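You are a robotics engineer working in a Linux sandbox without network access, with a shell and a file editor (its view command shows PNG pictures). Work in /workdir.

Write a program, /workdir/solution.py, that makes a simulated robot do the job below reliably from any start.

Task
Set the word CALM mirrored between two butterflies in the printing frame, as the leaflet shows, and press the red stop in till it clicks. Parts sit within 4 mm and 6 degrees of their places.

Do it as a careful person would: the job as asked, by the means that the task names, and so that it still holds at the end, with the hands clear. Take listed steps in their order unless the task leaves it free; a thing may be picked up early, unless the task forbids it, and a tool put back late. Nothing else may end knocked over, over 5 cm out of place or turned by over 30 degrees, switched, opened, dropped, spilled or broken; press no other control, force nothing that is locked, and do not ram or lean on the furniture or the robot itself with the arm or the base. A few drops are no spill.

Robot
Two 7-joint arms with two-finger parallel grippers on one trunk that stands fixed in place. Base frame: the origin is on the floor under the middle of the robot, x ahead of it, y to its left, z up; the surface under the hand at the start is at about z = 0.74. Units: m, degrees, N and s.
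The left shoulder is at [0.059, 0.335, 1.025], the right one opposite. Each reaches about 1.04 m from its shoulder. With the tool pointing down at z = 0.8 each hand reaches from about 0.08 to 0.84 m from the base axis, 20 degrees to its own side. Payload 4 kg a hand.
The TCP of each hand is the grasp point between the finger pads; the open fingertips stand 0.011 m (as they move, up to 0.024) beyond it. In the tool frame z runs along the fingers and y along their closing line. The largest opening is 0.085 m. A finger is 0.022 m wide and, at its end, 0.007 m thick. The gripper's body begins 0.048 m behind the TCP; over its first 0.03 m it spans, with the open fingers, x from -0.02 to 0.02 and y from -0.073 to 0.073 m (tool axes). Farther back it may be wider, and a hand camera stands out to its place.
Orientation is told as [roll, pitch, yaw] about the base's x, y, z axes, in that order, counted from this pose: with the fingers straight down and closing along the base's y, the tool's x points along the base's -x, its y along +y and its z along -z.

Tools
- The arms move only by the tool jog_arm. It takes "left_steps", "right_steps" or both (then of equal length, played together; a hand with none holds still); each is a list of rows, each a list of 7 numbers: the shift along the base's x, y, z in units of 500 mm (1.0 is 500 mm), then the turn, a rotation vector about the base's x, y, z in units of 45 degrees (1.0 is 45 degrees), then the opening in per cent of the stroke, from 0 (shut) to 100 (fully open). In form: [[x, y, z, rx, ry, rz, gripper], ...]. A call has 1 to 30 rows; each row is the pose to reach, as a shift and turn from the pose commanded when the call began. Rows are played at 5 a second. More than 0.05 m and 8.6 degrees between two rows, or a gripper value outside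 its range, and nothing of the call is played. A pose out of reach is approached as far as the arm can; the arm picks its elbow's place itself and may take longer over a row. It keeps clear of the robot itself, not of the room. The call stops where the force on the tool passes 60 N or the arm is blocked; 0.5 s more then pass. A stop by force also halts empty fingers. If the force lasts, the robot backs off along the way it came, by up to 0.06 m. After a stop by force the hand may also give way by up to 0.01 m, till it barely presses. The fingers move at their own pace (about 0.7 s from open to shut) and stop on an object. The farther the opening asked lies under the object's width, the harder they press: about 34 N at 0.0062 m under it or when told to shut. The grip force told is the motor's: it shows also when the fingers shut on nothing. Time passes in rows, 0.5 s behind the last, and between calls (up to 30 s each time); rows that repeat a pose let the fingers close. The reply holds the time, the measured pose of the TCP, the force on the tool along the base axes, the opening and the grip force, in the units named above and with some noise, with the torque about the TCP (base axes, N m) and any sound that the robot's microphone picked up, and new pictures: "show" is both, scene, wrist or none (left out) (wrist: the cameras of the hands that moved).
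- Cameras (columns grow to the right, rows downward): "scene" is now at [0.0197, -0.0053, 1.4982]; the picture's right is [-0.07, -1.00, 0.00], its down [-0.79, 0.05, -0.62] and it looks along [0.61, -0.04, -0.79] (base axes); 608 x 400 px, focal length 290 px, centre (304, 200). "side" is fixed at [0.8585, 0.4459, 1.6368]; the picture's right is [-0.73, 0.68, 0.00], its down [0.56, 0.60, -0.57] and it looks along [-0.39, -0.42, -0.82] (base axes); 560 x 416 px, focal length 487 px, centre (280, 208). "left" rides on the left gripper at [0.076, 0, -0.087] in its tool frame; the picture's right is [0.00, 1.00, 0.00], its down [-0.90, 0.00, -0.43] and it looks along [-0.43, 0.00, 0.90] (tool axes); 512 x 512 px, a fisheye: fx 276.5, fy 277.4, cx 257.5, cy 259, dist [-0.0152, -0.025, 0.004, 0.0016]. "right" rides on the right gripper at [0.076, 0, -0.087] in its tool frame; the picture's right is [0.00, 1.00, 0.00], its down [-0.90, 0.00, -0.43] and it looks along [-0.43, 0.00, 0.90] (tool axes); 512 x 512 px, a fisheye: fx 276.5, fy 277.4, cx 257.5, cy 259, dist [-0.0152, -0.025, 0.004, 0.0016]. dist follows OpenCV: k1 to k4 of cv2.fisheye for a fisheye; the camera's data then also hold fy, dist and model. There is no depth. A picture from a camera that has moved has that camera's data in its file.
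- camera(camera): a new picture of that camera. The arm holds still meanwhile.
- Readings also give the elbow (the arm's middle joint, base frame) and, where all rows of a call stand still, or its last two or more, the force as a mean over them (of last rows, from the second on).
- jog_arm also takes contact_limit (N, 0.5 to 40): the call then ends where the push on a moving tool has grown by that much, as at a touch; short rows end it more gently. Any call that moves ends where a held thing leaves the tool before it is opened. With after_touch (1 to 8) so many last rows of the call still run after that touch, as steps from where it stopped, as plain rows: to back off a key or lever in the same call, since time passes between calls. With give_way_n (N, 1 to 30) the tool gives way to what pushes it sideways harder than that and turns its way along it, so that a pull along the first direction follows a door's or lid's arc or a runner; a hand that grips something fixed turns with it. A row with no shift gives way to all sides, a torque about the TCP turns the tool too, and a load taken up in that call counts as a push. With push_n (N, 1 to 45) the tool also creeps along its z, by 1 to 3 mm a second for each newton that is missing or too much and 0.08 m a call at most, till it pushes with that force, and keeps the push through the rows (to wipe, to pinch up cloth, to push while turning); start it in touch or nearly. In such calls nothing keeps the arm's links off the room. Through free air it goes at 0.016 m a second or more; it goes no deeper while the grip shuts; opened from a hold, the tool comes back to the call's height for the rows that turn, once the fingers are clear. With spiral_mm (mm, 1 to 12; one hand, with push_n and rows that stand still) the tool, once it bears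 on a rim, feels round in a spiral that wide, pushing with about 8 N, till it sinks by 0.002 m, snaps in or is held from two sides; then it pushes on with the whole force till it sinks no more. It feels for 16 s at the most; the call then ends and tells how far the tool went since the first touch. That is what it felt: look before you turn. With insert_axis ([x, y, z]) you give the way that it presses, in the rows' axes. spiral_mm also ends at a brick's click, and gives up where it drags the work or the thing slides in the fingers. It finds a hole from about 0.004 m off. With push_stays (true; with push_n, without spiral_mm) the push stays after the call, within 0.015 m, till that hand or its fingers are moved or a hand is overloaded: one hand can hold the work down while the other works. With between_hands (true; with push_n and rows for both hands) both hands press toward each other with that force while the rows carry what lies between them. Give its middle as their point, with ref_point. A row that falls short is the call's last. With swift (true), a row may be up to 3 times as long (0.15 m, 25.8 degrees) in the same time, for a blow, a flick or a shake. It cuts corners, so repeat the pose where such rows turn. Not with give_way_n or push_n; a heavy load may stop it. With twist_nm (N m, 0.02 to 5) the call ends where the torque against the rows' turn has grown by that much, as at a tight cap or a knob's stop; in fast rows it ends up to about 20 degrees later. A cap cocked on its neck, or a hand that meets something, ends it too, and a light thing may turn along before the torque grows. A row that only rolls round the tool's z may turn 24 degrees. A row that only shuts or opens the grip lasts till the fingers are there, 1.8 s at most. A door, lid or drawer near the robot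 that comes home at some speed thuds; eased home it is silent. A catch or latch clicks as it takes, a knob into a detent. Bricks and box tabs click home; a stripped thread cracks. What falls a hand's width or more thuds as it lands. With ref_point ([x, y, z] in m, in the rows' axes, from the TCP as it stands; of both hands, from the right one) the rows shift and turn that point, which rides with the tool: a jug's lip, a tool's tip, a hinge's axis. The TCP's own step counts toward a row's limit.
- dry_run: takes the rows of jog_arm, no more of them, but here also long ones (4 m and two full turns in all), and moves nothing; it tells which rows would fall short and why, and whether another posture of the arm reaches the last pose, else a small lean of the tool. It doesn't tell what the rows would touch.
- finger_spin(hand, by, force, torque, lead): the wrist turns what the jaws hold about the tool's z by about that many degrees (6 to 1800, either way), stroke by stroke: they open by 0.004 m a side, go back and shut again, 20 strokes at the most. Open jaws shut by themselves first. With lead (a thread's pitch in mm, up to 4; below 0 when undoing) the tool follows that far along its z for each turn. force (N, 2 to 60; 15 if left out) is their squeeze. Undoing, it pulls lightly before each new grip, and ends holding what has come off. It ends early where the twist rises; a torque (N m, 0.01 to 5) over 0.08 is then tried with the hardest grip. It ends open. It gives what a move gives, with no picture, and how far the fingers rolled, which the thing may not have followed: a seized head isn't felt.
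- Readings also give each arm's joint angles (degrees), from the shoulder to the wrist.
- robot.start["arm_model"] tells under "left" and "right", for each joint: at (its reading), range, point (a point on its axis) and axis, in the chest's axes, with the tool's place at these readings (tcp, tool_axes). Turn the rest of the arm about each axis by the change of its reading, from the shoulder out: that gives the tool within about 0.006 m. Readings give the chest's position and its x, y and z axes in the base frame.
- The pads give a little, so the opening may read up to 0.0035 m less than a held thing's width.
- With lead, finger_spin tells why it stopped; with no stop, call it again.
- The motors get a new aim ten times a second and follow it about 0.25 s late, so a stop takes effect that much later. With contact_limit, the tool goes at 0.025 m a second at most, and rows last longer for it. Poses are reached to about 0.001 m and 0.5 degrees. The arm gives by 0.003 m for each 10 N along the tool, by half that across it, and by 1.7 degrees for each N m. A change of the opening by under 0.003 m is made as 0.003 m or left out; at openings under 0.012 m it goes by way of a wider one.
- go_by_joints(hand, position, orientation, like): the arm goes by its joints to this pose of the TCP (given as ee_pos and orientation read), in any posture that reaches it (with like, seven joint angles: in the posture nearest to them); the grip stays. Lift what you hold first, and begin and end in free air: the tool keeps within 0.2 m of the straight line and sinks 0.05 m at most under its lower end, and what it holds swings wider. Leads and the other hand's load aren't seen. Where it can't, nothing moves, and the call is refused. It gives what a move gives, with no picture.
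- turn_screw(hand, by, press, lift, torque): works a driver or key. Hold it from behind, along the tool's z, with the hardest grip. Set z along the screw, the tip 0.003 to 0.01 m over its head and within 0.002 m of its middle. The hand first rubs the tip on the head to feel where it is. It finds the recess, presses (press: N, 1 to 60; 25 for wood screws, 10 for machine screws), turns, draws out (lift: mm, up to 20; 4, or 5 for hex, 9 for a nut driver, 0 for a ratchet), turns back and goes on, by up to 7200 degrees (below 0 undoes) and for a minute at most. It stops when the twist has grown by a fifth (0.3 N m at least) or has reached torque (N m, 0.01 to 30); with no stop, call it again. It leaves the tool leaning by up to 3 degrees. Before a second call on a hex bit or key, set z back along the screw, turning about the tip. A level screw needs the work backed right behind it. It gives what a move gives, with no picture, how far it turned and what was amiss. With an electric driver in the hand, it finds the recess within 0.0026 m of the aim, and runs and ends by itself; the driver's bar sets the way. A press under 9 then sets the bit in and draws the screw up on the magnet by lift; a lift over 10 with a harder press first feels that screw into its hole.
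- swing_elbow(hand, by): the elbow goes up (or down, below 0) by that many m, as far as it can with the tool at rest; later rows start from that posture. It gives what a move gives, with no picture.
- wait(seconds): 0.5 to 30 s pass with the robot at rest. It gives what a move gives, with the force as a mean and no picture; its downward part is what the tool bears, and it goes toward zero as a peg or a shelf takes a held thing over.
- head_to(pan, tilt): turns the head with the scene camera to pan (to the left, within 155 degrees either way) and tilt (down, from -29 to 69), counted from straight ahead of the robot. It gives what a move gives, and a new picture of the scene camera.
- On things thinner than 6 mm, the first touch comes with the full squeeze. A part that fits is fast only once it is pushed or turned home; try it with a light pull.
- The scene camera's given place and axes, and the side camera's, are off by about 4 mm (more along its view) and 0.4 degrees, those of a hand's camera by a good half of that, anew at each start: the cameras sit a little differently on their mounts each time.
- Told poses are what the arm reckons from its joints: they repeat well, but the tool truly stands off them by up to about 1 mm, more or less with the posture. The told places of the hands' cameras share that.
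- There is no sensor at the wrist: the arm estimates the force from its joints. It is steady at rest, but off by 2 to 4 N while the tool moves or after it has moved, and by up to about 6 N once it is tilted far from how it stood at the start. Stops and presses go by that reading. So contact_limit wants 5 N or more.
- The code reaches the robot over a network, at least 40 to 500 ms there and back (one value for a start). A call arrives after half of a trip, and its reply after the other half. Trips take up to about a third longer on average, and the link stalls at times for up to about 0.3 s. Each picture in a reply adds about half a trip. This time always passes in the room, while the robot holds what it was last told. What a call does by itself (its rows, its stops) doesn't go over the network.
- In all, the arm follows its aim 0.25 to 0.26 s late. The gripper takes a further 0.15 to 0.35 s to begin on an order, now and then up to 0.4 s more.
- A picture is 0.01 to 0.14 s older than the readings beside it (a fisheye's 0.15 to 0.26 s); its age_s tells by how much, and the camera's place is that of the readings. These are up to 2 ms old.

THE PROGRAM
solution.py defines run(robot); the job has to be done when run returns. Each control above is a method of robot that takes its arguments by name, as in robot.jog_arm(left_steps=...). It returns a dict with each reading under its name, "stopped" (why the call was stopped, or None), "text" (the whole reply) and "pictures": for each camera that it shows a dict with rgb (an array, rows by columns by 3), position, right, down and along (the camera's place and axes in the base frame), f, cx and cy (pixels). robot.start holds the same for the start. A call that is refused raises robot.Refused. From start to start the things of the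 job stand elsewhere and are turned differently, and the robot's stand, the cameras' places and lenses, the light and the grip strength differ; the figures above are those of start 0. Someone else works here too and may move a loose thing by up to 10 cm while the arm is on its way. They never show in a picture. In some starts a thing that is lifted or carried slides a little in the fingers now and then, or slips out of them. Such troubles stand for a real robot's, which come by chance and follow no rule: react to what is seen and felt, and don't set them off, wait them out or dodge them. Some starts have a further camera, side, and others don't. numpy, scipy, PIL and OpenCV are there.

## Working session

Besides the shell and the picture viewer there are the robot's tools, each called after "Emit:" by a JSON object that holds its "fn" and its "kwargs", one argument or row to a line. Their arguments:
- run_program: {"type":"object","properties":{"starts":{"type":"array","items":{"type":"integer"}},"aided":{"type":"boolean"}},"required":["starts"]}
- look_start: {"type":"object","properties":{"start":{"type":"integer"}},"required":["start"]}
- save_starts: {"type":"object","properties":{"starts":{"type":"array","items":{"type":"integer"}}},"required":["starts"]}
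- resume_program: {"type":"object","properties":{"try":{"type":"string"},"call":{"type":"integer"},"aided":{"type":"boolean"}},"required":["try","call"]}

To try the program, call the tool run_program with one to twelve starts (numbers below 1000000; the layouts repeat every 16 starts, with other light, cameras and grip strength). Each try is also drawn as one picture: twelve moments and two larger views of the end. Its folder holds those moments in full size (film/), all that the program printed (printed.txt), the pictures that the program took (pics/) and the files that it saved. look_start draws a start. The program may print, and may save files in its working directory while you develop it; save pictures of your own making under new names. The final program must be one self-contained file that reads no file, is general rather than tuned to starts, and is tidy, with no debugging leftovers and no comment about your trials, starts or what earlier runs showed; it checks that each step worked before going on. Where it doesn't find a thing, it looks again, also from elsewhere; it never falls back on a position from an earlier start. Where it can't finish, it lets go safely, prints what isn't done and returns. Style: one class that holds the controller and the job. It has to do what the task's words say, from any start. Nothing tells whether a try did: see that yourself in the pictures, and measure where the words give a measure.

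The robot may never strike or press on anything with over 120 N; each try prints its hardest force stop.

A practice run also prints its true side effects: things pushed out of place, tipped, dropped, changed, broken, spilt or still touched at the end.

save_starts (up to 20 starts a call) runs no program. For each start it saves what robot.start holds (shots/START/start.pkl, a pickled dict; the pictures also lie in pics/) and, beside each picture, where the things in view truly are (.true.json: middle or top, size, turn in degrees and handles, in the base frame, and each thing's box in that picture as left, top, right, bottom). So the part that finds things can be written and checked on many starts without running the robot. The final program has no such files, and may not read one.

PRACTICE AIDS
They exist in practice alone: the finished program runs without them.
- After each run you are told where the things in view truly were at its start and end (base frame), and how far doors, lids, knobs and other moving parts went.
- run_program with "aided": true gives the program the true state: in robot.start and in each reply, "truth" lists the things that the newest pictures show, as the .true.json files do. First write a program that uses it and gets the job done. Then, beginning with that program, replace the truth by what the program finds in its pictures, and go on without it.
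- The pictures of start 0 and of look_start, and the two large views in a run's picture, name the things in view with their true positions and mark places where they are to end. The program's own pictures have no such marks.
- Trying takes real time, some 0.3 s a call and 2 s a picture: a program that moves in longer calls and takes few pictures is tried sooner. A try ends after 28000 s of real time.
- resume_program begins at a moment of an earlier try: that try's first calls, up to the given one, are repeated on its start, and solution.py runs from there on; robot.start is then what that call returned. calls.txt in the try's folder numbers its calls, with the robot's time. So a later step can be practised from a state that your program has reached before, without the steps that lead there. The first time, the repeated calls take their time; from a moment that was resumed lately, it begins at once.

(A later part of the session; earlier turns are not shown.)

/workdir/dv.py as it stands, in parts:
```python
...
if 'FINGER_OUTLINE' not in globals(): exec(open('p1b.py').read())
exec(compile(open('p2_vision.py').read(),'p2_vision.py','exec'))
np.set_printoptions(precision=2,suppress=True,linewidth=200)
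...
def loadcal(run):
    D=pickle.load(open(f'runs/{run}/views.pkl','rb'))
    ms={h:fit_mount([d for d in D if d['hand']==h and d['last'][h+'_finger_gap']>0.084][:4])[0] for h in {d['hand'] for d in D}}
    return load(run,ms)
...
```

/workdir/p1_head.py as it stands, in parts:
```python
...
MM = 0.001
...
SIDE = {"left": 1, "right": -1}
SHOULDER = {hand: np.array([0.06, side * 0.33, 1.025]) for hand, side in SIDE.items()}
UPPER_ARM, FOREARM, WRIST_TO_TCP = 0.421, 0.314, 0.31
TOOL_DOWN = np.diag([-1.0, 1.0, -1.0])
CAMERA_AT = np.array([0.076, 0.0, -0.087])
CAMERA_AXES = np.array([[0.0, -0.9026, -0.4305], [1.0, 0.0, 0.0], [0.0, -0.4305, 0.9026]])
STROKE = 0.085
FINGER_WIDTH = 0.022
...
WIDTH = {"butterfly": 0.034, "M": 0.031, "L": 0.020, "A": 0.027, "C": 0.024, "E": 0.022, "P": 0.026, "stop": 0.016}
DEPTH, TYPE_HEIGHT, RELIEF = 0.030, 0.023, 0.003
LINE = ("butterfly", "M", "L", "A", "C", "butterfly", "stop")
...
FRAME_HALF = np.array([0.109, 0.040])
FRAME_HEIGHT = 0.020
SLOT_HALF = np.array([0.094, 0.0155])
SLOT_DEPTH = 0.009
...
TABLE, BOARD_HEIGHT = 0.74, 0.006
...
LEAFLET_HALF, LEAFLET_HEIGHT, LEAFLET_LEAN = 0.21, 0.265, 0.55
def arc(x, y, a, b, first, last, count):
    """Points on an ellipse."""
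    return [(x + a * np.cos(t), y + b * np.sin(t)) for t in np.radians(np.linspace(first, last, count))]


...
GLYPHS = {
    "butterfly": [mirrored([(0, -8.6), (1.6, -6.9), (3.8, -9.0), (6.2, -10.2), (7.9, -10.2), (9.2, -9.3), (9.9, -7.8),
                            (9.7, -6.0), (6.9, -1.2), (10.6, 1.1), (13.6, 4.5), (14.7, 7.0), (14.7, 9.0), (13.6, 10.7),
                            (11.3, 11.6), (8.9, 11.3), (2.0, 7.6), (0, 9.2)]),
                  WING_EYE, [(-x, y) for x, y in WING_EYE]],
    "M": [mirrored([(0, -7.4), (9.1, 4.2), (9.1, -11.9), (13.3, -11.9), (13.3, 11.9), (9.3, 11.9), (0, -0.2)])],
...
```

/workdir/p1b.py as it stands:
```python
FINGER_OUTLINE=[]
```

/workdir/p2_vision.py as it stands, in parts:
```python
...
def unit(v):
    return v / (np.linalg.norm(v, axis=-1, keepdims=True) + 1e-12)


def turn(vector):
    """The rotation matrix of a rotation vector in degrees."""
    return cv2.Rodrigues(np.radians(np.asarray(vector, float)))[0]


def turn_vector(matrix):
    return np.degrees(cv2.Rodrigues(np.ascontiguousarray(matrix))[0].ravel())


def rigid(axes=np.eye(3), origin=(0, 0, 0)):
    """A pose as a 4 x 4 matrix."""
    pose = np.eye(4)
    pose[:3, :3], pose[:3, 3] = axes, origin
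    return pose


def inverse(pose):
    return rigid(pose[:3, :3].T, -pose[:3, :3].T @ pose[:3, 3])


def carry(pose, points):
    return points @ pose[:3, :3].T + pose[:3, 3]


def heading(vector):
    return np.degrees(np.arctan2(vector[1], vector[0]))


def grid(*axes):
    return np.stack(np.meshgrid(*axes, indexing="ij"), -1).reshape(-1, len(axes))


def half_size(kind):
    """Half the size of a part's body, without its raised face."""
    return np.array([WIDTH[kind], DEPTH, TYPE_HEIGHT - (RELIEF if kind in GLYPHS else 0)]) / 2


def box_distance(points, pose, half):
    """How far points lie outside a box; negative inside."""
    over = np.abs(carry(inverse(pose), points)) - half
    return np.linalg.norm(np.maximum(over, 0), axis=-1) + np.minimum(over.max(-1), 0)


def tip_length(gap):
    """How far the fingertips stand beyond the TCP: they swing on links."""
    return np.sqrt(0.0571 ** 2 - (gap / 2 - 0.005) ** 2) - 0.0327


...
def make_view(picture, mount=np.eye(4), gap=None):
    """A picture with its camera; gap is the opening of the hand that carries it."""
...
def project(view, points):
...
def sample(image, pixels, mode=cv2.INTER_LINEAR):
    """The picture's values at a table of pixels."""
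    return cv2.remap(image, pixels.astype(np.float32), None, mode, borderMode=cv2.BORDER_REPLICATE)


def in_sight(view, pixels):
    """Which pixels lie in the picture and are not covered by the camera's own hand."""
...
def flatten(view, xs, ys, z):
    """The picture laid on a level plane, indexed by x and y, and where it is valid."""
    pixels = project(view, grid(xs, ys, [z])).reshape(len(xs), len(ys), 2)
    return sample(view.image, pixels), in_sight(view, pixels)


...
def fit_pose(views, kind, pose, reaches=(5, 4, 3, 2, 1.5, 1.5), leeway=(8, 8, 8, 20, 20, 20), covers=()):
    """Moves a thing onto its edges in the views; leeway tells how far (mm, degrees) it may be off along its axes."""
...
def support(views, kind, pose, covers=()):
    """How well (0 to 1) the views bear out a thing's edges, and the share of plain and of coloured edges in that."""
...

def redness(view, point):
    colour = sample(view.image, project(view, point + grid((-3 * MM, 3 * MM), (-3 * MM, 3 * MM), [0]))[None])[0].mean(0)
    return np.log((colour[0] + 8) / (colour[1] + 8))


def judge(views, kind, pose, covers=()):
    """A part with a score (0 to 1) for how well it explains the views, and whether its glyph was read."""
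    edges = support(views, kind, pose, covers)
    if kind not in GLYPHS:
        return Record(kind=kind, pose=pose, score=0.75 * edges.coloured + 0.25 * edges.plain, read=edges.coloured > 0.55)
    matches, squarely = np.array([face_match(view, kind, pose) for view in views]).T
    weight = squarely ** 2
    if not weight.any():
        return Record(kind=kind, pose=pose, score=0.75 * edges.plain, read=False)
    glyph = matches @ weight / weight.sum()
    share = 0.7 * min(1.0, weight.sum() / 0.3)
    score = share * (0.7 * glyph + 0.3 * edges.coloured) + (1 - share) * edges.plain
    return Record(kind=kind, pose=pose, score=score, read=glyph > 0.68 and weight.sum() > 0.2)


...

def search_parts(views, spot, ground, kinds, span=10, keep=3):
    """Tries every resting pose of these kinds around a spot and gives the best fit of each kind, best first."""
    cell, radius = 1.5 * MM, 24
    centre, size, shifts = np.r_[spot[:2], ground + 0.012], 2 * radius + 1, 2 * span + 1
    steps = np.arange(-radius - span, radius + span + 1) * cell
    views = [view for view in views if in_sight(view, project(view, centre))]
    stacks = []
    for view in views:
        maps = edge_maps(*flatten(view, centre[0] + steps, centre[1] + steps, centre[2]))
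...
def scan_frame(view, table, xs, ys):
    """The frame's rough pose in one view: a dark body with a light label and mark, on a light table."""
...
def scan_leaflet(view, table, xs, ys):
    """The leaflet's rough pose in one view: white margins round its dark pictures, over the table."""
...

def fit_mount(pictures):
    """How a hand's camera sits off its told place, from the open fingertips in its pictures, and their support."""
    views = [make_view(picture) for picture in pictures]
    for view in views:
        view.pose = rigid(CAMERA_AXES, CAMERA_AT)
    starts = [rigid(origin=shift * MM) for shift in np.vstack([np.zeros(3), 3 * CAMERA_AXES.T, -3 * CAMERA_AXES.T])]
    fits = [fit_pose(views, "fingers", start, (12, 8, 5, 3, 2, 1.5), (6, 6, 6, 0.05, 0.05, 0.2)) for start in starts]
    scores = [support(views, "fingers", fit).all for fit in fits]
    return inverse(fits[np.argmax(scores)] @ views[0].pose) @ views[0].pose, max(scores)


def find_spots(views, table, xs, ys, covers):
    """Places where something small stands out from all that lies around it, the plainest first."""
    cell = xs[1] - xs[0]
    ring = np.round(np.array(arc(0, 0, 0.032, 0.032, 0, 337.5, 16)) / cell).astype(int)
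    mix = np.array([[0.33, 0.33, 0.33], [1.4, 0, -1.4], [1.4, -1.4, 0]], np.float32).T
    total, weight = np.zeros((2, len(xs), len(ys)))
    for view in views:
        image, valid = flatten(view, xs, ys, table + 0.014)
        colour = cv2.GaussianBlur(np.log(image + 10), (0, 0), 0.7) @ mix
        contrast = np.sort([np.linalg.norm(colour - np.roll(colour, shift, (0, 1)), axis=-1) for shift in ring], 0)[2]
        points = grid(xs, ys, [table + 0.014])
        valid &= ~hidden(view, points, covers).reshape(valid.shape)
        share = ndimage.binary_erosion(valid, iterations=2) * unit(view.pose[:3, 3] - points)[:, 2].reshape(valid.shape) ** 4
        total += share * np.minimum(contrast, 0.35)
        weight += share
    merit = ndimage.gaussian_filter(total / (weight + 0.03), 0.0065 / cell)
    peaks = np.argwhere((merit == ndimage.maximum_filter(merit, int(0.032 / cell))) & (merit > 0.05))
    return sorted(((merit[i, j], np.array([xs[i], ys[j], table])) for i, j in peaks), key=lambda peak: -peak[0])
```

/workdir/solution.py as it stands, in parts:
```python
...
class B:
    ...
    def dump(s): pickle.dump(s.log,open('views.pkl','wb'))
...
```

```bash
cd /workdir && python3 - <<'E'
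s=open('p2_vision.py').read()
a=s.index('def fit_mount'); b=s.index('def find_spots')
s=s[:a]+'''def fit_mount(views):
    """How a hand's camera sits off its told place, from the open fingertips in its views, and their support."""
    told = rigid(CAMERA_AXES, CAMERA_AT)
    views = [Record(**{**vars(view), "pose": told}) for view in views]
    starts = [rigid(origin=shift * MM) for shift in np.vstack([np.zeros(3), 3 * CAMERA_AXES.T, -3 * CAMERA_AXES.T])]
    fits = [fit_pose(views, "fingers", start, (12, 8, 5, 3, 2, 1.5), (6, 6, 6, 0.05, 0.05, 0.2)) for start in starts]
    scores = [support(views, "fingers", fit).all for fit in fits]
    return inverse(fits[np.argmax(scores)] @ told) @ told, max(scores)


'''+s[b:]
s=s.replace('''def redness(view, point):
    colour = sample(view.image, project(view, point + grid((-3 * MM, 3 * MM), (-3 * MM, 3 * MM), [0]))[None])[0].mean(0)
    return np.log((colour[0] + 8) / (colour[1] + 8))
''','''def is_red(views, point):
    """Whether the thing at a point looks red."""
    points = point + grid((-3 * MM, 3 * MM), (-3 * MM, 3 * MM), [0])
    colours = [sample(view.image, project(view, points)[None])[0].mean(0) + 8 for view in views if in_sight(view, project(view, point))]
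    return bool(colours) and np.mean([colour[0] / colour[1] for colour in colours]) > 1.8
''')
s=s.replace('''    edges = support(views, kind, pose, covers)
    if kind not in GLYPHS:''','''    edges = support(views, kind, pose, covers)
    if is_red(views, pose[:3, 3]) == (kind in GLYPHS):
        return Record(kind=kind, pose=pose, score=0.0, read=False)
    if kind not in GLYPHS:''')
s=s.replace('span=10, keep=3','span=12, keep=3')
s=s.replace('''(merit > 0.05))
    return sorted(((merit[i, j], np.array([xs[i], ys[j], table])) for i, j in peaks), key=lambda peak: -peak[0])''','''(merit > least))
    return [np.array([xs[i], ys[j], table + 0.014]) for i, j in sorted(peaks, key=lambda peak: -merit[tuple(peak)])]''')
s=s.replace("def find_spots(views, table, xs, ys, covers):","def find_spots(views, table, xs, ys, covers, least):")
open('p2_vision.py','w').write(s)
s=open('dv.py').read()
s=s.replace("fit_mount([d for d in D if","fit_mount([make_view(d) for d in D if")
open('dv.py','w').write(s)
E
cat > p3_job.py <<'E'


# ---------------------------------------------------------------- the arm and the hand

def posture(hand, pose):
    """How an arm stands at a pose with its elbow up and a little out, and its strain (under 1 is within reach)."""
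    line = pose[:3, 3] - WRIST_TO_TCP * pose[:3, 2] - SHOULDER[hand]
    reach, level = np.linalg.norm(line), unit(np.array([-line[1], line[0], 0]))
    along = min((UPPER_ARM ** 2 - FOREARM ** 2 + reach ** 2) / (2 * reach), UPPER_ARM)
    aside = 0.85 * np.cross(unit(line), level) + 0.53 * SIDE[hand] * level
    forearm = unit(line - unit(line) * along - aside * np.sqrt(UPPER_ARM ** 2 - along ** 2)) @ pose[:3, :3]
    bend, roll = np.degrees(np.arccos(forearm[2])), -SIDE[hand] * heading(forearm)
    return Record(roll=roll, strain=max(0, (reach - 0.65) / 0.065, (0.38 - reach) / 0.08, (bend - 90) / 20, (35 - bend) / 20, (abs(roll) - 130) / 35))


def swing_path(hand, start, roll, goal, shift=0.04, angle=8):
    """Poses from start, where the wrist has that roll, to goal; they turn the way round that the wrist's stops allow."""
    ends = []
    for pose, wrist in ((start, roll), (goal, posture(hand, goal).roll)):
        lean = unit(np.cross(pose[:3, 2], Z)) * np.degrees(np.arccos(np.clip(-pose[2, 2], -1, 1)))
        near = heading(pose[:3, 3] - SHOULDER[hand]) + SIDE[hand] * (145 - wrist)
        twist = heading(turn(-lean) @ -pose[:3, 0])
        ends.append(np.r_[pose[:3, 3], lean[:2], near + (twist - near + 180) % 360 - 180])
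    change = ends[1] - ends[0]
    count = int(max(np.linalg.norm(change[:3]) / shift, np.linalg.norm(change[3:]) / angle)) + 1
    return [rigid(turn((*at[3:5], 0)) @ turn(at[5] * Z) @ TOOL_DOWN, at[:3]) for at in np.linspace(*ends, count + 1)[1:]]


def straight_path(start, goal, shift, angle=4):
    way, rotation = goal[:3, 3] - start[:3, 3], turn_vector(goal[:3, :3] @ start[:3, :3].T)
    count = int(max(np.linalg.norm(way) / shift, np.linalg.norm(rotation) / angle)) + 1
    return [rigid(turn(rotation * k / count) @ start[:3, :3], start[:3, 3] + way * k / count) for k in range(1, count + 1)]


def shifted(pose, shift):
    return rigid(pose[:3, :3], pose[:3, 3] + shift)


def tilt(pose):
    return np.degrees(np.arccos(np.clip(pose[2, 2], -1, 1)))


@lru_cache(None)
def hand_points(gap):
    """Points on the outside of the fingers, the gripper's body, the wrist and the camera, in the tool's axes."""
    finger = np.vstack([grid(np.linspace(-0.5, 0.5, 7) * FINGER_WIDTH, (gap / 2, gap / 2 + thick * MM), [tip_length(gap) - back * MM])
                        for back, thick in ((0, 7), (4, 7), (8, 8), (14, 10), (20, 14), (30, 20), (45, 28))])
    body = grid((-0.02, 0.02), np.linspace(-0.073, 0.073, 11), (-0.048, -0.063, -0.078))
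    wrist = [(x, y, z) for x, y in arc(0, 0, 0.047, 0.047, 0, 330, 12) for z in (-0.078, -0.1, -0.15, -0.22, -0.31)]
    camera = CAMERA_AT + grid((-0.025, 0, 0.022), (-0.03, -0.01, 0.01, 0.03), (0.012, -0.03))
    return np.vstack([finger, finger * (1, -1, 1), body, wrist, camera])


def grip_pose(kind, closing, approach, tip):
    """The tool's pose in a part's axes, with the middle between its fingertips at tip."""
    width = 2 * abs(closing @ half_size(kind))
    return rigid(np.array([np.cross(closing, approach), closing, approach]).T, tip - approach * tip_length(width))


def same_poses(part):
    """The poses in which a part looks as it does: the stop is alike from all sides."""
    return [part.pose @ rigid(turn(180 * axis)) for axis in ([0 * Z] if part.kind in GLYPHS else (0 * Z, X, Y, Z))]


# ---------------------------------------------------------------- the job

class Typesetter:
    """Moves the robot and does the job.  A step that doesn't work raises RuntimeError."""

    def __init__(self, robot):
        self.robot, self.reading = robot, robot.start
        self.hand, self.held = "left", None
        self.aim = {hand: self.measured(hand) for hand in SIDE}
        self.opening = dict.fromkeys(SIDE, STROKE)
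        self.mount, self.drift = {}, {hand: [] for hand in SIDE}
        self.table, self.frame, self.leaflet = TABLE, None, None
        self.overview, self.parts, self.line = [], [], []
        self.clicked = False

    # ------------------------------------------------------------ moving

    def measured(self, hand):
        roll, pitch, yaw = self.reading[hand + "_orientation"]
        return rigid(turn(yaw * Z) @ turn(pitch * Y) @ turn(roll * X) @ TOOL_DOWN, self.reading[hand + "_ee_pos"])

    @property
    def tool(self):
        return self.measured(self.hand)

    @property
    def gap(self):
        return self.reading[self.hand + "_finger_gap"]

    def rows(self, hand, poses):
        start = self.aim[hand]
        rows = [np.r_[(pose[:3, 3] - start[:3, 3]) / 0.5, turn_vector(pose[:3, :3] @ start[:3, :3].T) / 45, 100 * self.opening[hand] / STROKE]
                for pose in poses]
        return {hand + "_steps": [row.tolist() for row in rows]}

    def play(self, poses, **limits):
        """Takes the hand through these poses and tells whether something stopped it."""
        for first in range(0, len(poses), 20):
            start, chunk = self.aim[self.hand], poses[first:first + 20]
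            self.reading = self.robot.jog_arm(**self.rows(self.hand, chunk), **limits)
            self.clicked |= "click" in self.reading["text"].lower()
            reached = not self.reading["stopped"] and np.linalg.norm(self.tool[:3, 3] - chunk[-1][:3, 3]) < 0.008
            self.aim[self.hand] = chunk[-1] if reached else self.tool
            if self.held and self.gap < self.held.width - 0.005:
                self.held = None
                raise RuntimeError("the part slipped out of the fingers")
            if not reached:
                return True
        return False

    def move(self, goal, step=0.015, **limits):
        """A short straight move; tells whether something stopped it."""
        return self.play(straight_path(self.aim[self.hand], goal, step), **limits)

    def route(self, hand, start, roll, goal, shift=0.04, angle=8):
        """A way from start to goal, over all that lies on the table and clear of the leaflet."""
        for back in (0, 0.06, 0.12, 0.2):
            stops = [shifted(pose, Z * max(0, self.table + 0.085 - carry(pose, hand_points(STROKE))[:, 2].min() - 0.012) - X * back) for pose in (start, goal)]
            over = swing_path(hand, stops[0], roll, stops[1], shift, angle)
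            if self.leaflet is None or min(box_distance(carry(pose, hand_points(STROKE)), *self.leaflet).min() for pose in over) > 0.012:
                break
        return straight_path(start, stops[0], shift) + over + straight_path(stops[1], goal, shift)

    def travel(self, goal):
        """Goes to a pose in free air and comes to rest there."""
        if self.play(self.route(self.hand, self.aim[self.hand], self.reading[self.hand + "_joint angles"][6], goal) + [goal] * 2):
            raise RuntimeError(f"the {self.hand} hand didn't get where it was sent")

    def can_reach(self, hand, goals):
        """Asks the robot whether a hand can go through these poses."""
        poses, start, roll = [], self.aim[hand], self.reading[hand + "_joint angles"][6]
        for goal in goals:
            poses += swing_path(hand, start, roll, goal, 0.5, 70)
            start, roll = goal, posture(hand, goal).roll
        reply = self.robot.dry_run(**self.rows(hand, poses))
        note("dry", hand, reply)  #dev
        return "short" not in reply["text"]

    def settle(self, goal):
        """Corrects the small error that the arm's friction leaves."""
        for _ in range(4):
            error = goal[:3, 3] - self.tool[:3, 3]
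            note("settle", error * 1000, turn_vector(goal[:3, :3] @ self.tool[:3, :3].T))  #dev
            if np.linalg.norm(error[:2]) < 0.35 * MM:
                return
            self.play([shifted(self.aim[self.hand], error)])

    def set_fingers(self, opening):
        self.opening[self.hand] = opening
        self.play([self.aim[self.hand]] * 2)

    def park(self):
        self.opening[self.hand] = STROKE
        self.travel(rigid(TOOL_DOWN, (0.38, 0.36 * SIDE[self.hand], self.table + 0.26)))

    def use(self, hand):
        if hand != self.hand:
            self.park()
            self.hand = hand

    def clearance(self, pose, gap, ground, beside=None):
        """How far the hand at a pose stays from the ground and from all known things but one."""
        points = carry(pose, hand_points(gap))
        boxes = [(shifted(self.frame, -Z * FRAME_HEIGHT / 2), np.r_[FRAME_HALF, FRAME_HEIGHT / 2]), self.leaflet]
        boxes += [(part.pose, half_size(part.kind) + Z * RELIEF / 2) for part in self.parts + self.set_parts()
                  if part is not beside and np.linalg.norm(part.pose[:3, 3] - pose[:3, 3]) < 0.2]
        return min(points[:, 2].min() - ground, *(box_distance(points, *box).min() for box in boxes))

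    # ------------------------------------------------------------ looking

    def snap(self):
        """A view from the hand's camera, in the axes of the arm's readings."""
        view = make_view(self.robot.camera(camera=self.hand)["pictures"][self.hand], self.mount.get(self.hand, np.eye(4)), self.gap)
        self.drift[self.hand].append(self.tool[:3, 3] - view.tool[:3, 3])
        drift = np.median(self.drift[self.hand][-12:], 0)
        view.pose, view.tool = shifted(view.pose, drift), shifted(view.tool, drift)
        keep(view, self)  #dev
        return view

    def viewpoint(self, hand, point, twist, distance, beyond=0.0):
        """A pose that has the point that far ahead of the fingers, leaning outward if need be; None if there is none."""
        for lean in (0, 10, 20, 30):
            axes = turn(lean * unit(np.cross(point - SHOULDER[hand], Z))) @ turn(twist * Z) @ TOOL_DOWN
            pose = rigid(axes, point - axes @ (-beyond, 0, distance))
            if posture(hand, pose).strain < 0.85 and self.clearance(pose, STROKE, self.table + 0.03) > 0.012:
                return pose
        return None

    def look_at(self, point, twists, count, distance=0.08, beyond=0.0):
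        """Views of a point, with the hand turned to the first so many of these twists that it can reach."""
        views = []
        for twist in twists:
            pose = self.viewpoint(self.hand, point, twist, distance, beyond)
            if pose is not None and len(views) < count:
                self.opening[self.hand] = STROKE
                self.travel(pose)
                views.append(self.snap())
        return views

    def easy_twists(self, point, *offsets):
        """Twists counted from the one that has the camera nearly under the forearm."""
        return [heading(point - SHOULDER[self.hand]) + SIDE[self.hand] * offset for offset in offsets]

    def nearer_hand(self, point):
        return min(SIDE, key=lambda hand: np.linalg.norm(point - SHOULDER[hand]) - 0.08 * (hand == self.hand))

    def set_parts(self):
        return [Record(kind=part.kind, pose=self.frame @ part.pose) for part in self.line]

    def find_scene(self):
        """Finds the frame and the leaflet roughly with the head's camera."""
        pan, nod = self.reading["head pan, tilt"]
        for more_pan, more_nod in ((0, 0), (0, -12), (20, 0), (-20, 0)):
            view = make_view(self.robot.head_to(pan=pan + more_pan, tilt=nod + more_nod)["pictures"]["scene"])
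            frame, frame_score = scan_frame(view, self.table, np.arange(0.3, 0.95, 0.004), np.arange(-0.5, 0.5, 0.004))
            leaflet, leaflet_score = scan_leaflet(view, self.table, np.arange(0.55, 1.1, 0.005), np.arange(-0.5, 0.5, 0.005))
            note("scene", frame[:3, 3], heading(frame[:, 0]), frame_score, leaflet[:3, 3], heading(leaflet[:, 0]), leaflet_score)  #dev
            if frame_score > 0.7 and leaflet_score > 0.55:
                half = np.hypot(1, LEAFLET_LEAN) * LEAFLET_HEIGHT / 2
                leaflet = leaflet @ rigid(turn(-np.degrees(np.arctan(LEAFLET_LEAN)) * X)) @ rigid(origin=Z * half)
                self.frame, self.leaflet = frame, (leaflet, np.array([LEAFLET_HALF + 0.01, 0.006, half + 0.01]))
                return
        raise RuntimeError("the frame and the leaflet weren't found")

    def refit_frame(self, views, covers=()):
        """Brings the frame's pose up to date, also if it was moved; tells whether the views show it."""
        start, steps = self.frame, np.arange(-0.14, 0.14, 0.003)
        for reaches in ((4, 3, 2, 1.5, 1.5), (12, 8, 5, 3, 2, 1.5, 1.5)):
            pose = fit_pose(views, "frame", rigid(turn(heading(start[:, 0]) * Z), start[:3, 3]), reaches, (8, 8, 0.5, 0.02, 0.02, 5), covers)
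            score = support(views, "frame", pose, covers).all
            note("frame", pose[:3, 3] * 1000, heading(pose[:, 0]), score)  #dev
            if score > 0.62:
                self.frame = pose
                return True
            start = scan_frame(views[0], self.table, self.frame[0, 3] + steps, self.frame[1, 3] + steps)[0]
        return False

    def update_parts(self, views, centre, radius, least=0.2):
        """Brings the list of loose parts up to date as far as the views show them round a centre."""
        def shown(point):
            near = np.linalg.norm((point - centre)[:2]) < radius
            return [view for view in views if near and in_sight(view, project(view, point + 0.012 * grid((-1, 1), (-1, 1), [0]))).all()]

        def add(found):
            if found and found[0].score > 0.57 and all(np.linalg.norm(found[0].pose[:3, 3] - part.pose[:3, 3]) > 0.017 for part in self.parts):
                self.parts.append(found[0])
            note("  found", [describe(fit) for fit in found[:2]])  #dev

        known = [part for part in self.parts if shown(part.pose[:3, 3])]
        self.parts = [part for part in self.parts if not shown(part.pose[:3, 3])]
        for part in known:
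            seeing = shown(part.pose[:3, 3])
            fit = judge(seeing, part.kind, fit_pose(seeing, part.kind, part.pose))
            add([fit] if fit.read and fit.score > 0.7 else search_parts(seeing, part.pose[:3, 3], self.table + 0.003, WIDTH))
        steps = np.arange(-radius - 0.04, radius + 0.04, 0.002)
        covers = [(shifted(self.frame, -0.008 * Z), np.r_[FRAME_HALF + 0.004, 0.014]), (self.leaflet[0], self.leaflet[1] + 0.012)]
        for spot in find_spots(views, self.table, centre[0] + steps, centre[1] + steps, covers, least)[:20]:
            if shown(spot) and all(np.linalg.norm((spot - part.pose[:3, 3])[:2]) > 0.022 for part in self.parts):
                add(search_parts(shown(spot), spot, self.table + 0.003, WIDTH))

    def survey(self, hand, stations, least=0.2):
        """Looks over one side of the table from above; the first time, this also tells how the hand's camera sits."""
        self.use(hand)
        views = []
        for ahead, aside, twist in stations:
            point = np.array([ahead, self.frame[1, 3] + SIDE[hand] * aside, self.table])
            point[1] = np.clip(point[1], -0.55, 0.42)
            views += self.look_at(point, self.easy_twists(point, twist, twist + 30, twist + 60), 1, 0.19)
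        if hand not in self.mount:
            mount, score = fit_mount(views)
            note("mount", hand, mount[:3, 3] * 1000, score)  #dev
            if score < 0.4:
                raise RuntimeError(f"the {hand} camera doesn't show the fingers")
            self.mount[hand] = mount
            for view in views:
                view.pose = view.pose @ mount
        self.refit_frame(views)
        self.update_parts(views, np.array([0.6, self.frame[1, 3] + SIDE[hand] * 0.27, 0]), 0.36, least)
        self.overview = self.overview[-6:] + views

    def nearest_part(self, point, radius):
        near = [part for part in self.parts if np.linalg.norm((part.pose[:3, 3] - point)[:2]) < radius]
        return min(near, key=lambda part: np.linalg.norm(part.pose[:3, 3] - point), default=None)

    def inspect(self, point):
        """Looks closely at what lies at a point, from all round if its glyph isn't seen at once."""
        self.use(self.nearer_hand(point))
        views = self.look_at(point, self.easy_twists(point, 20, 110, 200, 65, 155, 245), 2)
        self.update_parts(views, point, 0.1)
        for twist in self.easy_twists(point, 170, 230, 280, 110, 60, 10):
            part = self.nearest_part(point, 0.025)
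            if part is None or part.read:
                break
            more = self.look_at(part.pose[:3, 3], [twist], 1, 0.055, 0.035)
            views = views[-3:] + more
            if more:
                self.update_parts(views, part.pose[:3, 3], 0.02)
        part = self.nearest_part(point, 0.025)
        if part:
            part.views = views
        return part

    def locate(self, kind, place):
        """A loose part of that kind, freshly seen from close by."""
        for stations in SURVEYS[1:] + (None,):
            tried = []
            for _ in range(5):
                likely = [part for part in self.parts if (part.kind == kind or not part.read)
                          and all(np.linalg.norm(part.pose[:3, 3] - point) > 0.015 for point in tried)]
                if not likely:
                    break
                tried.append(min(likely, key=lambda part: np.linalg.norm(part.pose[:3, 3] - place) + (part.kind != kind) + (not part.read)).pose[:3, 3])
                part = self.inspect(tried[-1])
                if part and part.kind == kind:
                    return part
            for hand in sorted(SIDE, key=lambda hand: hand != self.hand) if stations else ():
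                if not any(part.kind == kind and part.read for part in self.parts):
                    self.survey(hand, stations, 0.14)
        raise RuntimeError(f"the {kind} wasn't found")

    # ------------------------------------------------------------ planning

    def seat(self):
        """Where the next part belongs, in the frame's axes."""
        half = half_size(LINE[len(self.line)])
        return rigid(origin=(sum(WIDTH[part.kind] for part in self.line) + half[0] - SLOT_HALF[0], 0, half[2] - SLOT_DEPTH))

    def opening_for(self, tool, width, part):
        """The opening with which the fingers get round a part, and what its narrowness costs; None if they don't."""
        for cost, extra in enumerate((0.018, 0.012, 0.008, 0.005)):
            if min(self.clearance(tool, gap, self.table + BOARD_HEIGHT, part) for gap in (width + extra, width)) > (2 - 0.3 * cost) * MM:
                return width + extra, 0.3 * cost
        return None

    def plans_to_set(self, part):
        """The ways to take a part by its top, between front and back, straight to its place."""
        half, seat, plans = half_size(part.kind), self.frame @ self.seat(), []
        for pose, flip, pitch in itertools.product(same_poses(part), (1, -1), (0, -10, 10, -20, 20, -30, 30)):
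            lean = np.radians(pitch)
            depth = 2 * half[2] - SLOT_DEPTH - 0.0015
            beside = FINGER_WIDTH / 2 / np.cos(lean) + depth * max(np.tan(-lean), 0) + 0.002 - half[0]
            grip = grip_pose(part.kind, flip * Y, turn(pitch * Y) @ -Z, np.array([max(beside, 0), 0, half[2] - depth]))
            if tilt(pose) > 40 or (pose @ grip)[2, 2] > -0.7:
                continue
            for hand in SIDE:
                strain = max(posture(hand, pose @ grip).strain, posture(hand, seat @ grip).strain)
                clear = strain < 1 and box_distance(carry(seat @ grip, hand_points(DEPTH)), *self.leaflet).min() > 0.008
                opening = clear and self.opening_for(pose @ grip, DEPTH, part)
                if opening:
                    cost = 2 * strain ** 2 + (pitch / 20) ** 2 + opening[1] + 0.3 * (hand != self.hand)
                    plans.append(Record(hand=hand, pose=pose, grip=grip, width=DEPTH, opening=opening[0], goal=seat, to_frame=True, cost=cost))
        return sorted(plans, key=lambda plan: plan.cost)

    def bare_spots(self, part):
        """Spots on the near side of the table where a part can be set down, the best first."""
        spots, patch = [], np.arange(-0.03, 0.031, 0.002)
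        for x, y in grid(np.arange(0.40, 0.57, 0.04), self.frame[1, 3] + np.arange(-0.15, 0.16, 0.05)):
            spot = np.array([x, y, self.table])
            room = min([box_distance(spot, self.frame, np.r_[FRAME_HALF, FRAME_HEIGHT])]
                       + [np.linalg.norm(spot - other.pose[:3, 3]) - 0.02 for other in self.parts if other is not part])
            seen = [image for image, valid in (flatten(view, x + patch, y + patch, self.table) for view in self.overview) if valid.all()]
            if room > 0.05 and seen:
                uneven = np.median([np.std(cv2.blur(np.log((image[..., 0] + 8) / (image[..., 2] + 8)), (3, 3))) for image in seen])
                spots.append((30 * uneven - 10 * min(room, 0.1) + 2 * abs(y), spot))
        return [spot for _, spot in sorted(spots, key=lambda pair: pair[0])]

    def plans_to_stage(self, part):
        """The ways to set a part down on a bare spot, turned so that it can be taken to its place from there."""
        half, pads = half_size(part.kind), grid(np.linspace(-0.01, 0.01, 8), [0], np.linspace(-0.019, -0.001, 8))
        spots, next_cost, plans = self.bare_spots(part)[:2], {}, []
        for (index, spot), yaw in itertools.product(enumerate(spots), range(0, 360, 30)):
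            later = self.plans_to_set(Record(kind=part.kind, pose=rigid(turn(yaw * Z), spot + Z * half[2])))
            next_cost[index, yaw] = later[0].cost + 0.3 * index if later else 9
        for pose, axis, flip, pitch in itertools.product(same_poses(part), range(3), (1, -1), np.arange(0, 360, 7.5)):
            closing, width = flip * np.eye(3)[axis], 2 * half[axis]
            approach = turn(pitch * closing) @ np.eye(3)[axis - 1]
            was_up = max(np.vstack([np.eye(3), -np.eye(3)]), key=lambda face: face @ pose[2, :3])
            if abs(closing @ pose[2, :3]) > 0.5 or approach @ pose[2, :3] > -0.49:
                continue
            up = Z if was_up[2] > -0.5 else np.cross(closing, Z) * np.sign(np.cross(Z, closing) @ approach + 1e-6)
            if axis == 2 or approach @ up > -0.49:
                continue
            tip, across = 0.004 * approach, np.cross(closing, approach)
            low = (pose[:3, 3] + pose[:3, :3] @ tip)[2] - abs(across @ pose[2, :3]) * FINGER_WIDTH / 2 - abs(closing @ pose[2, :3]) * (width / 2 + 0.016)
            tip = tip + was_up * max(0, self.table + BOARD_HEIGHT + 0.003 - low)
            tip = tip + up * max(0, 0.003 + abs(across @ up) * FINGER_WIDTH / 2 - abs(up) @ half - tip @ up)
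            grip = grip_pose(part.kind, closing, approach, tip)
            share = (np.abs(carry(rigid(grip[:3, :3], tip), pads)) < half).all(1).mean()
            hands = [hand for hand in SIDE if posture(hand, pose @ grip).strain < 1]
            opening = share > 0.15 and hands and self.opening_for(pose @ grip, width, part)
            for hand, (index, yaw) in itertools.product(hands if opening else (), next_cost):
                axes = turn(yaw * Z) @ turn(90 * np.cross(up, Z))
                goal = rigid(axes, spots[index] + Z * (abs(up) @ half))
                strain = max(posture(hand, pose @ grip).strain, posture(hand, goal @ grip).strain)
                if strain < 1:
                    cost = 2 * strain ** 2 + 0.5 / share + opening[1] + 0.3 * (hand != self.hand) + (next_cost[index, yaw] if up[2] else 4)
                    plans.append(Record(hand=hand, pose=pose, grip=grip, width=width, opening=opening[0], goal=goal, to_frame=False, cost=cost))
        return (plan for plan in sorted(plans, key=lambda plan: plan.cost)
                if self.clearance(plan.goal @ plan.grip, plan.opening, self.table, part) > 2 * MM)

    def choose_plan(self, part, direct):
        for planner in (self.plans_to_set, self.plans_to_stage)[0 if direct and part.read else 1:]:
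            for plan in itertools.islice(planner(part), 8):
                self.use(plan.hand)
                if self.can_reach(plan.hand, [plan.pose @ plan.grip, plan.goal @ plan.grip]):
                    note("plan", plan.hand, plan.to_frame, plan.cost, plan.opening, "grip", plan.grip[:3, 1], plan.grip[:3, 2], plan.grip[:3, 3] * 1000, plan.goal[:3, 3])  #dev
                    return plan
        raise RuntimeError(f"no hand can take the {part.kind}")

    # ------------------------------------------------------------ handling

    def pick(self, part, plan):
        """Takes a part after a last look at it, and lifts it."""
        self.opening[self.hand] = plan.opening
        self.travel(plan.pose @ plan.grip @ rigid(origin=-0.045 * Z))
        view = self.snap()
        last = judge([view], part.kind, fit_pose([view], part.kind, plan.pose, leeway=(3, 3, 3, 5, 5, 5)))
        note("last look", describe(last), (last.pose[:3, 3] - plan.pose[:3, 3]) * 1000)  #dev
        if last.score < 0.5 or np.linalg.norm(last.pose[:3, 3] - plan.pose[:3, 3]) > 0.005:
            raise RuntimeError(f"the {part.kind} isn't where it was")
        pose = fit_pose(part.views + [view], part.kind, plan.pose)
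        if self.move(pose @ plan.grip, 0.005, contact_limit=7):
            raise RuntimeError(f"the fingers met something on their way round the {part.kind}")
        self.set_fingers(0.0)
        if not -0.0045 < self.gap - plan.width < 0.002:
            raise RuntimeError(f"the fingers didn't close on the {part.kind}")
        self.parts = [other for other in self.parts if other is not part]
        self.held = Record(kind=part.kind, pose=inverse(plan.grip), width=plan.width)
        self.move(shifted(self.aim[self.hand], 0.04 * Z), 0.008)

    def refit_held(self, view):
        """Finds how the part sits in the fingers now."""
        kind, leeway = self.held.kind, np.abs(self.held.pose[1, :3])
        leeway = np.r_[5 - 4.5 * leeway, 0.5 + 15 * leeway]
        fits = []
        for slide, pitch in itertools.product(((0, 0, 0), (0, 0, 4), (0, 0, 8), (4, 0, 0), (-4, 0, 0)), (0, -15, 15)):
            start = view.tool @ rigid(turn(pitch * Y) @ self.held.pose[:3, :3], self.held.pose[:3, 3] + np.multiply(slide, MM))
            fits.append(judge([view], kind, fit_pose([view], kind, start, (8, 5, 3, 2, 1.5, 1.5), leeway)))
        best = max(fits, key=lambda fit: fit.score)
        moved = inverse(view.tool) @ best.pose
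        note("held", best.score, fits[0].score, (moved[:3, 3] - self.held.pose[:3, 3]) * 1000, turn_vector(moved[:3, :3] @ self.held.pose[:3, :3].T))  #dev
        if best.score > 0.5:
            self.held.pose = moved
        return best.score > 0.5

    def let_go(self):
        """Opens the fingers a little and draws them off the part."""
        width, self.held = self.held.width, None
        self.set_fingers(width + 0.012)
        self.move(shifted(self.aim[self.hand], -0.02 * self.tool[:3, 2] + 0.015 * Z), 0.008)

    def put_down(self, goal):
        """Sets the held part down on the table, by touch."""
        self.travel(shifted(goal, 0.04 * Z) @ inverse(self.held.pose))
        self.refit_held(self.snap())
        tool = goal @ inverse(self.held.pose)
        self.move(shifted(tool, 0.012 * Z), 0.005, contact_limit=7)
        touched = self.move(shifted(tool, -0.005 * Z), 0.001, contact_limit=5)
        note("put down", touched, (self.tool[:3, 3] - tool[:3, 3]) * 1000)  #dev
        self.parts.append(Record(kind=self.held.kind, pose=self.tool @ self.held.pose, score=0, read=True))
        self.let_go()

    def insert(self):
        """Lowers the held part into the slot, slides it up to its neighbour and lets go."""
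        kind, seat = self.held.kind, self.seat()
        hover = shifted(self.frame @ seat, 0.05 * Z) @ inverse(self.held.pose)
        overlook = shifted(hover, (self.frame[:3, 3] - hover[:3, 3] - 0.04 * hover[:3, 0]) * (1, 1, 0) + 0.02 * Z)
        views = []
        if posture(self.hand, overlook).strain < 1 and self.clearance(overlook, DEPTH, self.table) > 0.012:
            self.travel(overlook)
            views.append(self.snap())
            self.refit_frame(views)
        self.travel(shifted(self.frame @ seat, 0.03 * Z) @ inverse(self.held.pose))
        views.append(self.snap())
        if not self.refit_held(views[-1]):
            raise RuntimeError(f"the {kind} wasn't seen in the fingers")
        if not self.refit_frame(views):
            raise RuntimeError("the frame wasn't seen")

        def tool(along, up):
            return self.frame @ shifted(seat, (along, 0, up)) @ inverse(self.held.pose)

        gap = 0.003 if kind != "stop" else 0.001
        self.move(tool(gap, 0.024), 0.005)
        self.settle(tool(gap, 0.024))
        start = self.aim[self.hand]
        stopped = self.move(shifted(start, -0.013 * Z), 0.003, contact_limit=6)
        self.settle(tool(gap, 0.011))
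        stopped = self.move(shifted(self.aim[self.hand], -0.010 * Z), 0.001, contact_limit=6)
        at = inverse(self.frame @ seat) @ self.tool @ self.held.pose
        note("lowered", stopped, at[:3, 3] * 1000, turn_vector(at[:3, :3]))  #dev
        if at[2, 3] > 0.004:
            raise RuntimeError(f"the {kind} didn't go into the slot")
        self.move(shifted(self.aim[self.hand], -(gap + 0.001) * self.frame[:3, 0] * (kind != "stop")), 0.001)
        stopped = self.move(shifted(self.aim[self.hand], -0.004 * Z), 0.001, contact_limit=5)
        at = inverse(self.frame @ seat) @ self.tool @ self.held.pose
        note("seated", stopped, at[:3, 3] * 1000, turn_vector(at[:3, :3]))  #dev
        self.let_go()

    def check_set(self):
        kind, seat = LINE[len(self.line)], self.seat()
        self.opening[self.hand] = STROKE
        self.travel(shifted(self.aim[self.hand], 0.02 * Z))
        view = self.snap()
        self.refit_frame([view])
        fit = judge([view], kind, fit_pose([view], kind, self.frame @ seat))
        at = inverse(self.frame @ seat) @ fit.pose
        note("check", describe(fit), at[:3, 3] * 1000, turn_vector(at[:3, :3]))  #dev
        self.line.append(Record(kind=kind, pose=seat))

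    def set_next(self):
        kind = LINE[len(self.line)]
        for attempt in range(4):
            try:
                note("=====", kind, attempt, self.reading["time"])  #dev
                part = self.locate(kind, (self.frame @ self.seat())[:3, 3])
                plan = self.choose_plan(part, True)
                self.pick(part, plan)
                if plan.to_frame:
                    self.insert()
                    return self.check_set()
                self.put_down(plan.goal)
            except RuntimeError as trouble:
                print(f"{kind}: {trouble}")
                note("TROUBLE", trouble)  #dev
                if self.held:
                    raise
                self.move(shifted(self.aim[self.hand], 0.03 * Z))
        raise RuntimeError(f"the {kind} couldn't be set")

    def run(self):
        self.park()
        self.use("right")
        self.park()
        self.find_scene()
        for hand in ("right", "left"):
            self.survey(hand, SURVEYS[0])
        note("parts", *["\n   " + describe(part) for part in self.parts])  #dev
        while len(self.line) < len(LINE):
            self.set_next()
        self.park()


def run(robot):
    Typesetter(robot).run()
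E
cat >> p1_head.py <<'E'

# Where a hand looks down from, at first and when a part is missing: x, distance from the frame's middle, twist.
SURVEYS = (((0.56, 0.08, 20), (0.70, 0.22, 20), (0.68, 0.40, 20), (0.52, 0.32, 60)),
           ((0.45, 0.42, 200), (0.45, 0.2, 200), (0.66, 0.1, 130), (0.66, 0.32, 130)),
           ((0.42, 0.05, 30), (0.42, 0.3, 30), (0.6, 0.55, 30), (0.76, 0.35, 30), (0.76, 0.12, 30)))
E
cat > p4_dev.py <<'E'


import pickle, time as _time, traceback
np.set_printoptions(precision=2, suppress=True, linewidth=220)
_LOG, _VIEWS, _NOW = [], [], [0.0, 0]
def note(*a):
    _LOG.append(f"[{_NOW[1]} {_NOW[0]:.0f}s] " + " ".join(f"{x:.3f}" if isinstance(x, float) else str(x) for x in a))
def describe(f):
    R = f.pose[:3, :3]
    return f"{f.kind} {f.score:.2f}{'*' if f.read else ''} {f.pose[:3, 3] * 1000} yaw {heading(R[:, 0]):.1f} tilt {tilt(f.pose):.0f}"
def keep(view, job):
    _VIEWS.append(dict(view=view, call=_NOW[1], hand=job.hand, frame=job.frame, held=job.held and dict(vars(job.held)), line=len(job.line)))
    note("snap", len(_VIEWS) - 1)
class _Spy:
    def __init__(self, robot):
        self._r = robot; self.start = robot.start; self.Refused = robot.Refused
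    def __getattr__(self, name):
        f = getattr(self._r, name)
        def call(**kw):
            r = f(**kw); _NOW[1] += 1; _NOW[0] = r.get("time", _NOW[0])
            if name == "jog_arm":
                h = "left" if "left_steps" in kw else "right"
                extra = [l for l in r["text"].split("\n") if not l.startswith(("left", "right", "time", "chest", "head"))]
                note("   .", h[0], len(kw[h + "_steps"]), {k: v for k, v in kw.items() if "steps" not in k} or "", np.array(r[h + "_ee_pos"]) * 1000, np.array(r[h + "_orientation"]),
                     "F", np.array(r[h + "_ft_force"]), "gap %.1f" % (r[h + "_finger_gap"] * 1000), "q", np.round(r[h + "_joint angles"]).astype(int)[3:], r["stopped"] or "", " | ".join(extra)[:400])
            return r
        return call
_run = run
def run(robot):
    t0 = _time.process_time()
    try:
        _run(_Spy(robot))
    except Exception:
        note(traceback.format_exc()); print(traceback.format_exc()[-600:])
    print("time", _NOW, "cpu", round(_time.process_time() - t0))
    open("log.txt", "w").write("\n".join(_LOG))
    for d in _VIEWS:
        v = dict(vars(d["view"])); v.pop("open", None); v["image"] = v["image"].astype(np.uint8); d["view"] = v
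    pickle.dump(_VIEWS, open("views.pkl", "wb"))
E
cat > build.sh <<'E'
#!/bin/bash
cd /workdir
if [ "$1" = final ]; then cat p1_head.py p2_vision.py p3_job.py | grep -v '#dev$' > solution.py; else cat p1_head.py p2_vision.py p3_job.py p4_dev.py > solution.py; fi
python3 -m py_compile solution.py && wc -l solution.py
E
chmod +x build.sh; ./build.sh; grep -n "dry" -r runs/00[23]*/solution.py | head -3; grep -i -m5 "short\|dry\|reach" runs/00[23]*/printed.txt | cut -c1-500
```

```text
1169 solution.py
```

Emit:
{"fn": "run_program", "kwargs": {
  "starts": [3],
  "aided": true
}}

```text
start 3: the program ran to its end; ended at 344 s after 190 calls; force stops 0; side effects: type frame is still touched; type fly2 is still touched; picture: runs/007_start3/film.png
truly, at the start (base frame, m): printing frame middle [0.657, 0.018, 0.75], turned -2.0 degrees; butterfly ornament middle [0.619, 0.201, 0.758], turned 56.0 degrees; letter m block middle [0.652, 0.359, 0.758], turned -103.0 degrees; letter l block middle [0.76, -0.27, 0.758], turned 166.0 degrees; letter a block middle [0.712, 0.166, 0.758], turned 103.0 degrees; letter c block middle [0.59, -0.379, 0.758], turned -34.0 degrees; butterfly ornament middle [0.583, -0.253, 0.758], turned 12.0 degrees; end stop middle [0.631, -0.44, 0.757], turned -89.0 degrees; sorts board middle [0.679, -0.358, 0.743], turned -89.0 degrees; letter p block middle [0.735, -0.382, 0.758], turned -85.0 degrees; type board middle [0.697, 0.25, 0.743], turned -95.0 degrees; letter e block middle [0.748, 0.265, 0.758], turned -100.0 degrees
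truly, at the end (base frame, m): printing frame middle [0.657, 0.018, 0.75], turned -2.0 degrees; butterfly ornament middle [0.58, 0.021, 0.761], turned -2.0 degrees; letter m block middle [0.613, 0.019, 0.761], turned -2.0 degrees; letter l block middle [0.638, 0.019, 0.761], turned -2.0 degrees; letter a block middle [0.662, 0.019, 0.761], turned -2.0 degrees; letter c block middle [0.687, 0.017, 0.761], turned -2.0 degrees; butterfly ornament middle [0.721, 0.016, 0.767], turned -2.0 degrees; end stop middle [0.631, -0.44, 0.757], turned -89.0 degrees; type board middle [0.697, 0.25, 0.743], turned -95.0 degrees; letter e block middle [0.748, 0.265, 0.758], turned -100.0 degrees; wood type leaflet middle [0.954, -0.1, 0.873], turned -97.0 degrees; sorts board middle [0.679, -0.358, 0.743], turned -89.0 degrees; letter p block middle [0.735, -0.382, 0.758], turned -85.0 degrees
butterfly: the butterfly didn't go into the slot
Traceback (most recent call last):
  File "solution.py", line 1162, in run
    _run(_Spy(robot))
    ~~~~^^^^^^^^^^^^^
  File "solution.py", line 1130, in run
    Typesetter(robot).run()
    ~~~~~~~~~~~~~~~~~~~~~^^
  File "solution.py", line 1125, in run
    self.set_next()
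    ~~~~~~~~~~~~~^^
  File "solution.py", line 1105, in set_next
    self.insert()
    ~~~~~~~~~~~^^
  File "solution.py", line 1078, in insert
    raise RuntimeError(f"the {kind} didn't go into the slot")
RuntimeError: the butterfly didn't go into the slot

time [343.7, 190] cpu 32
```

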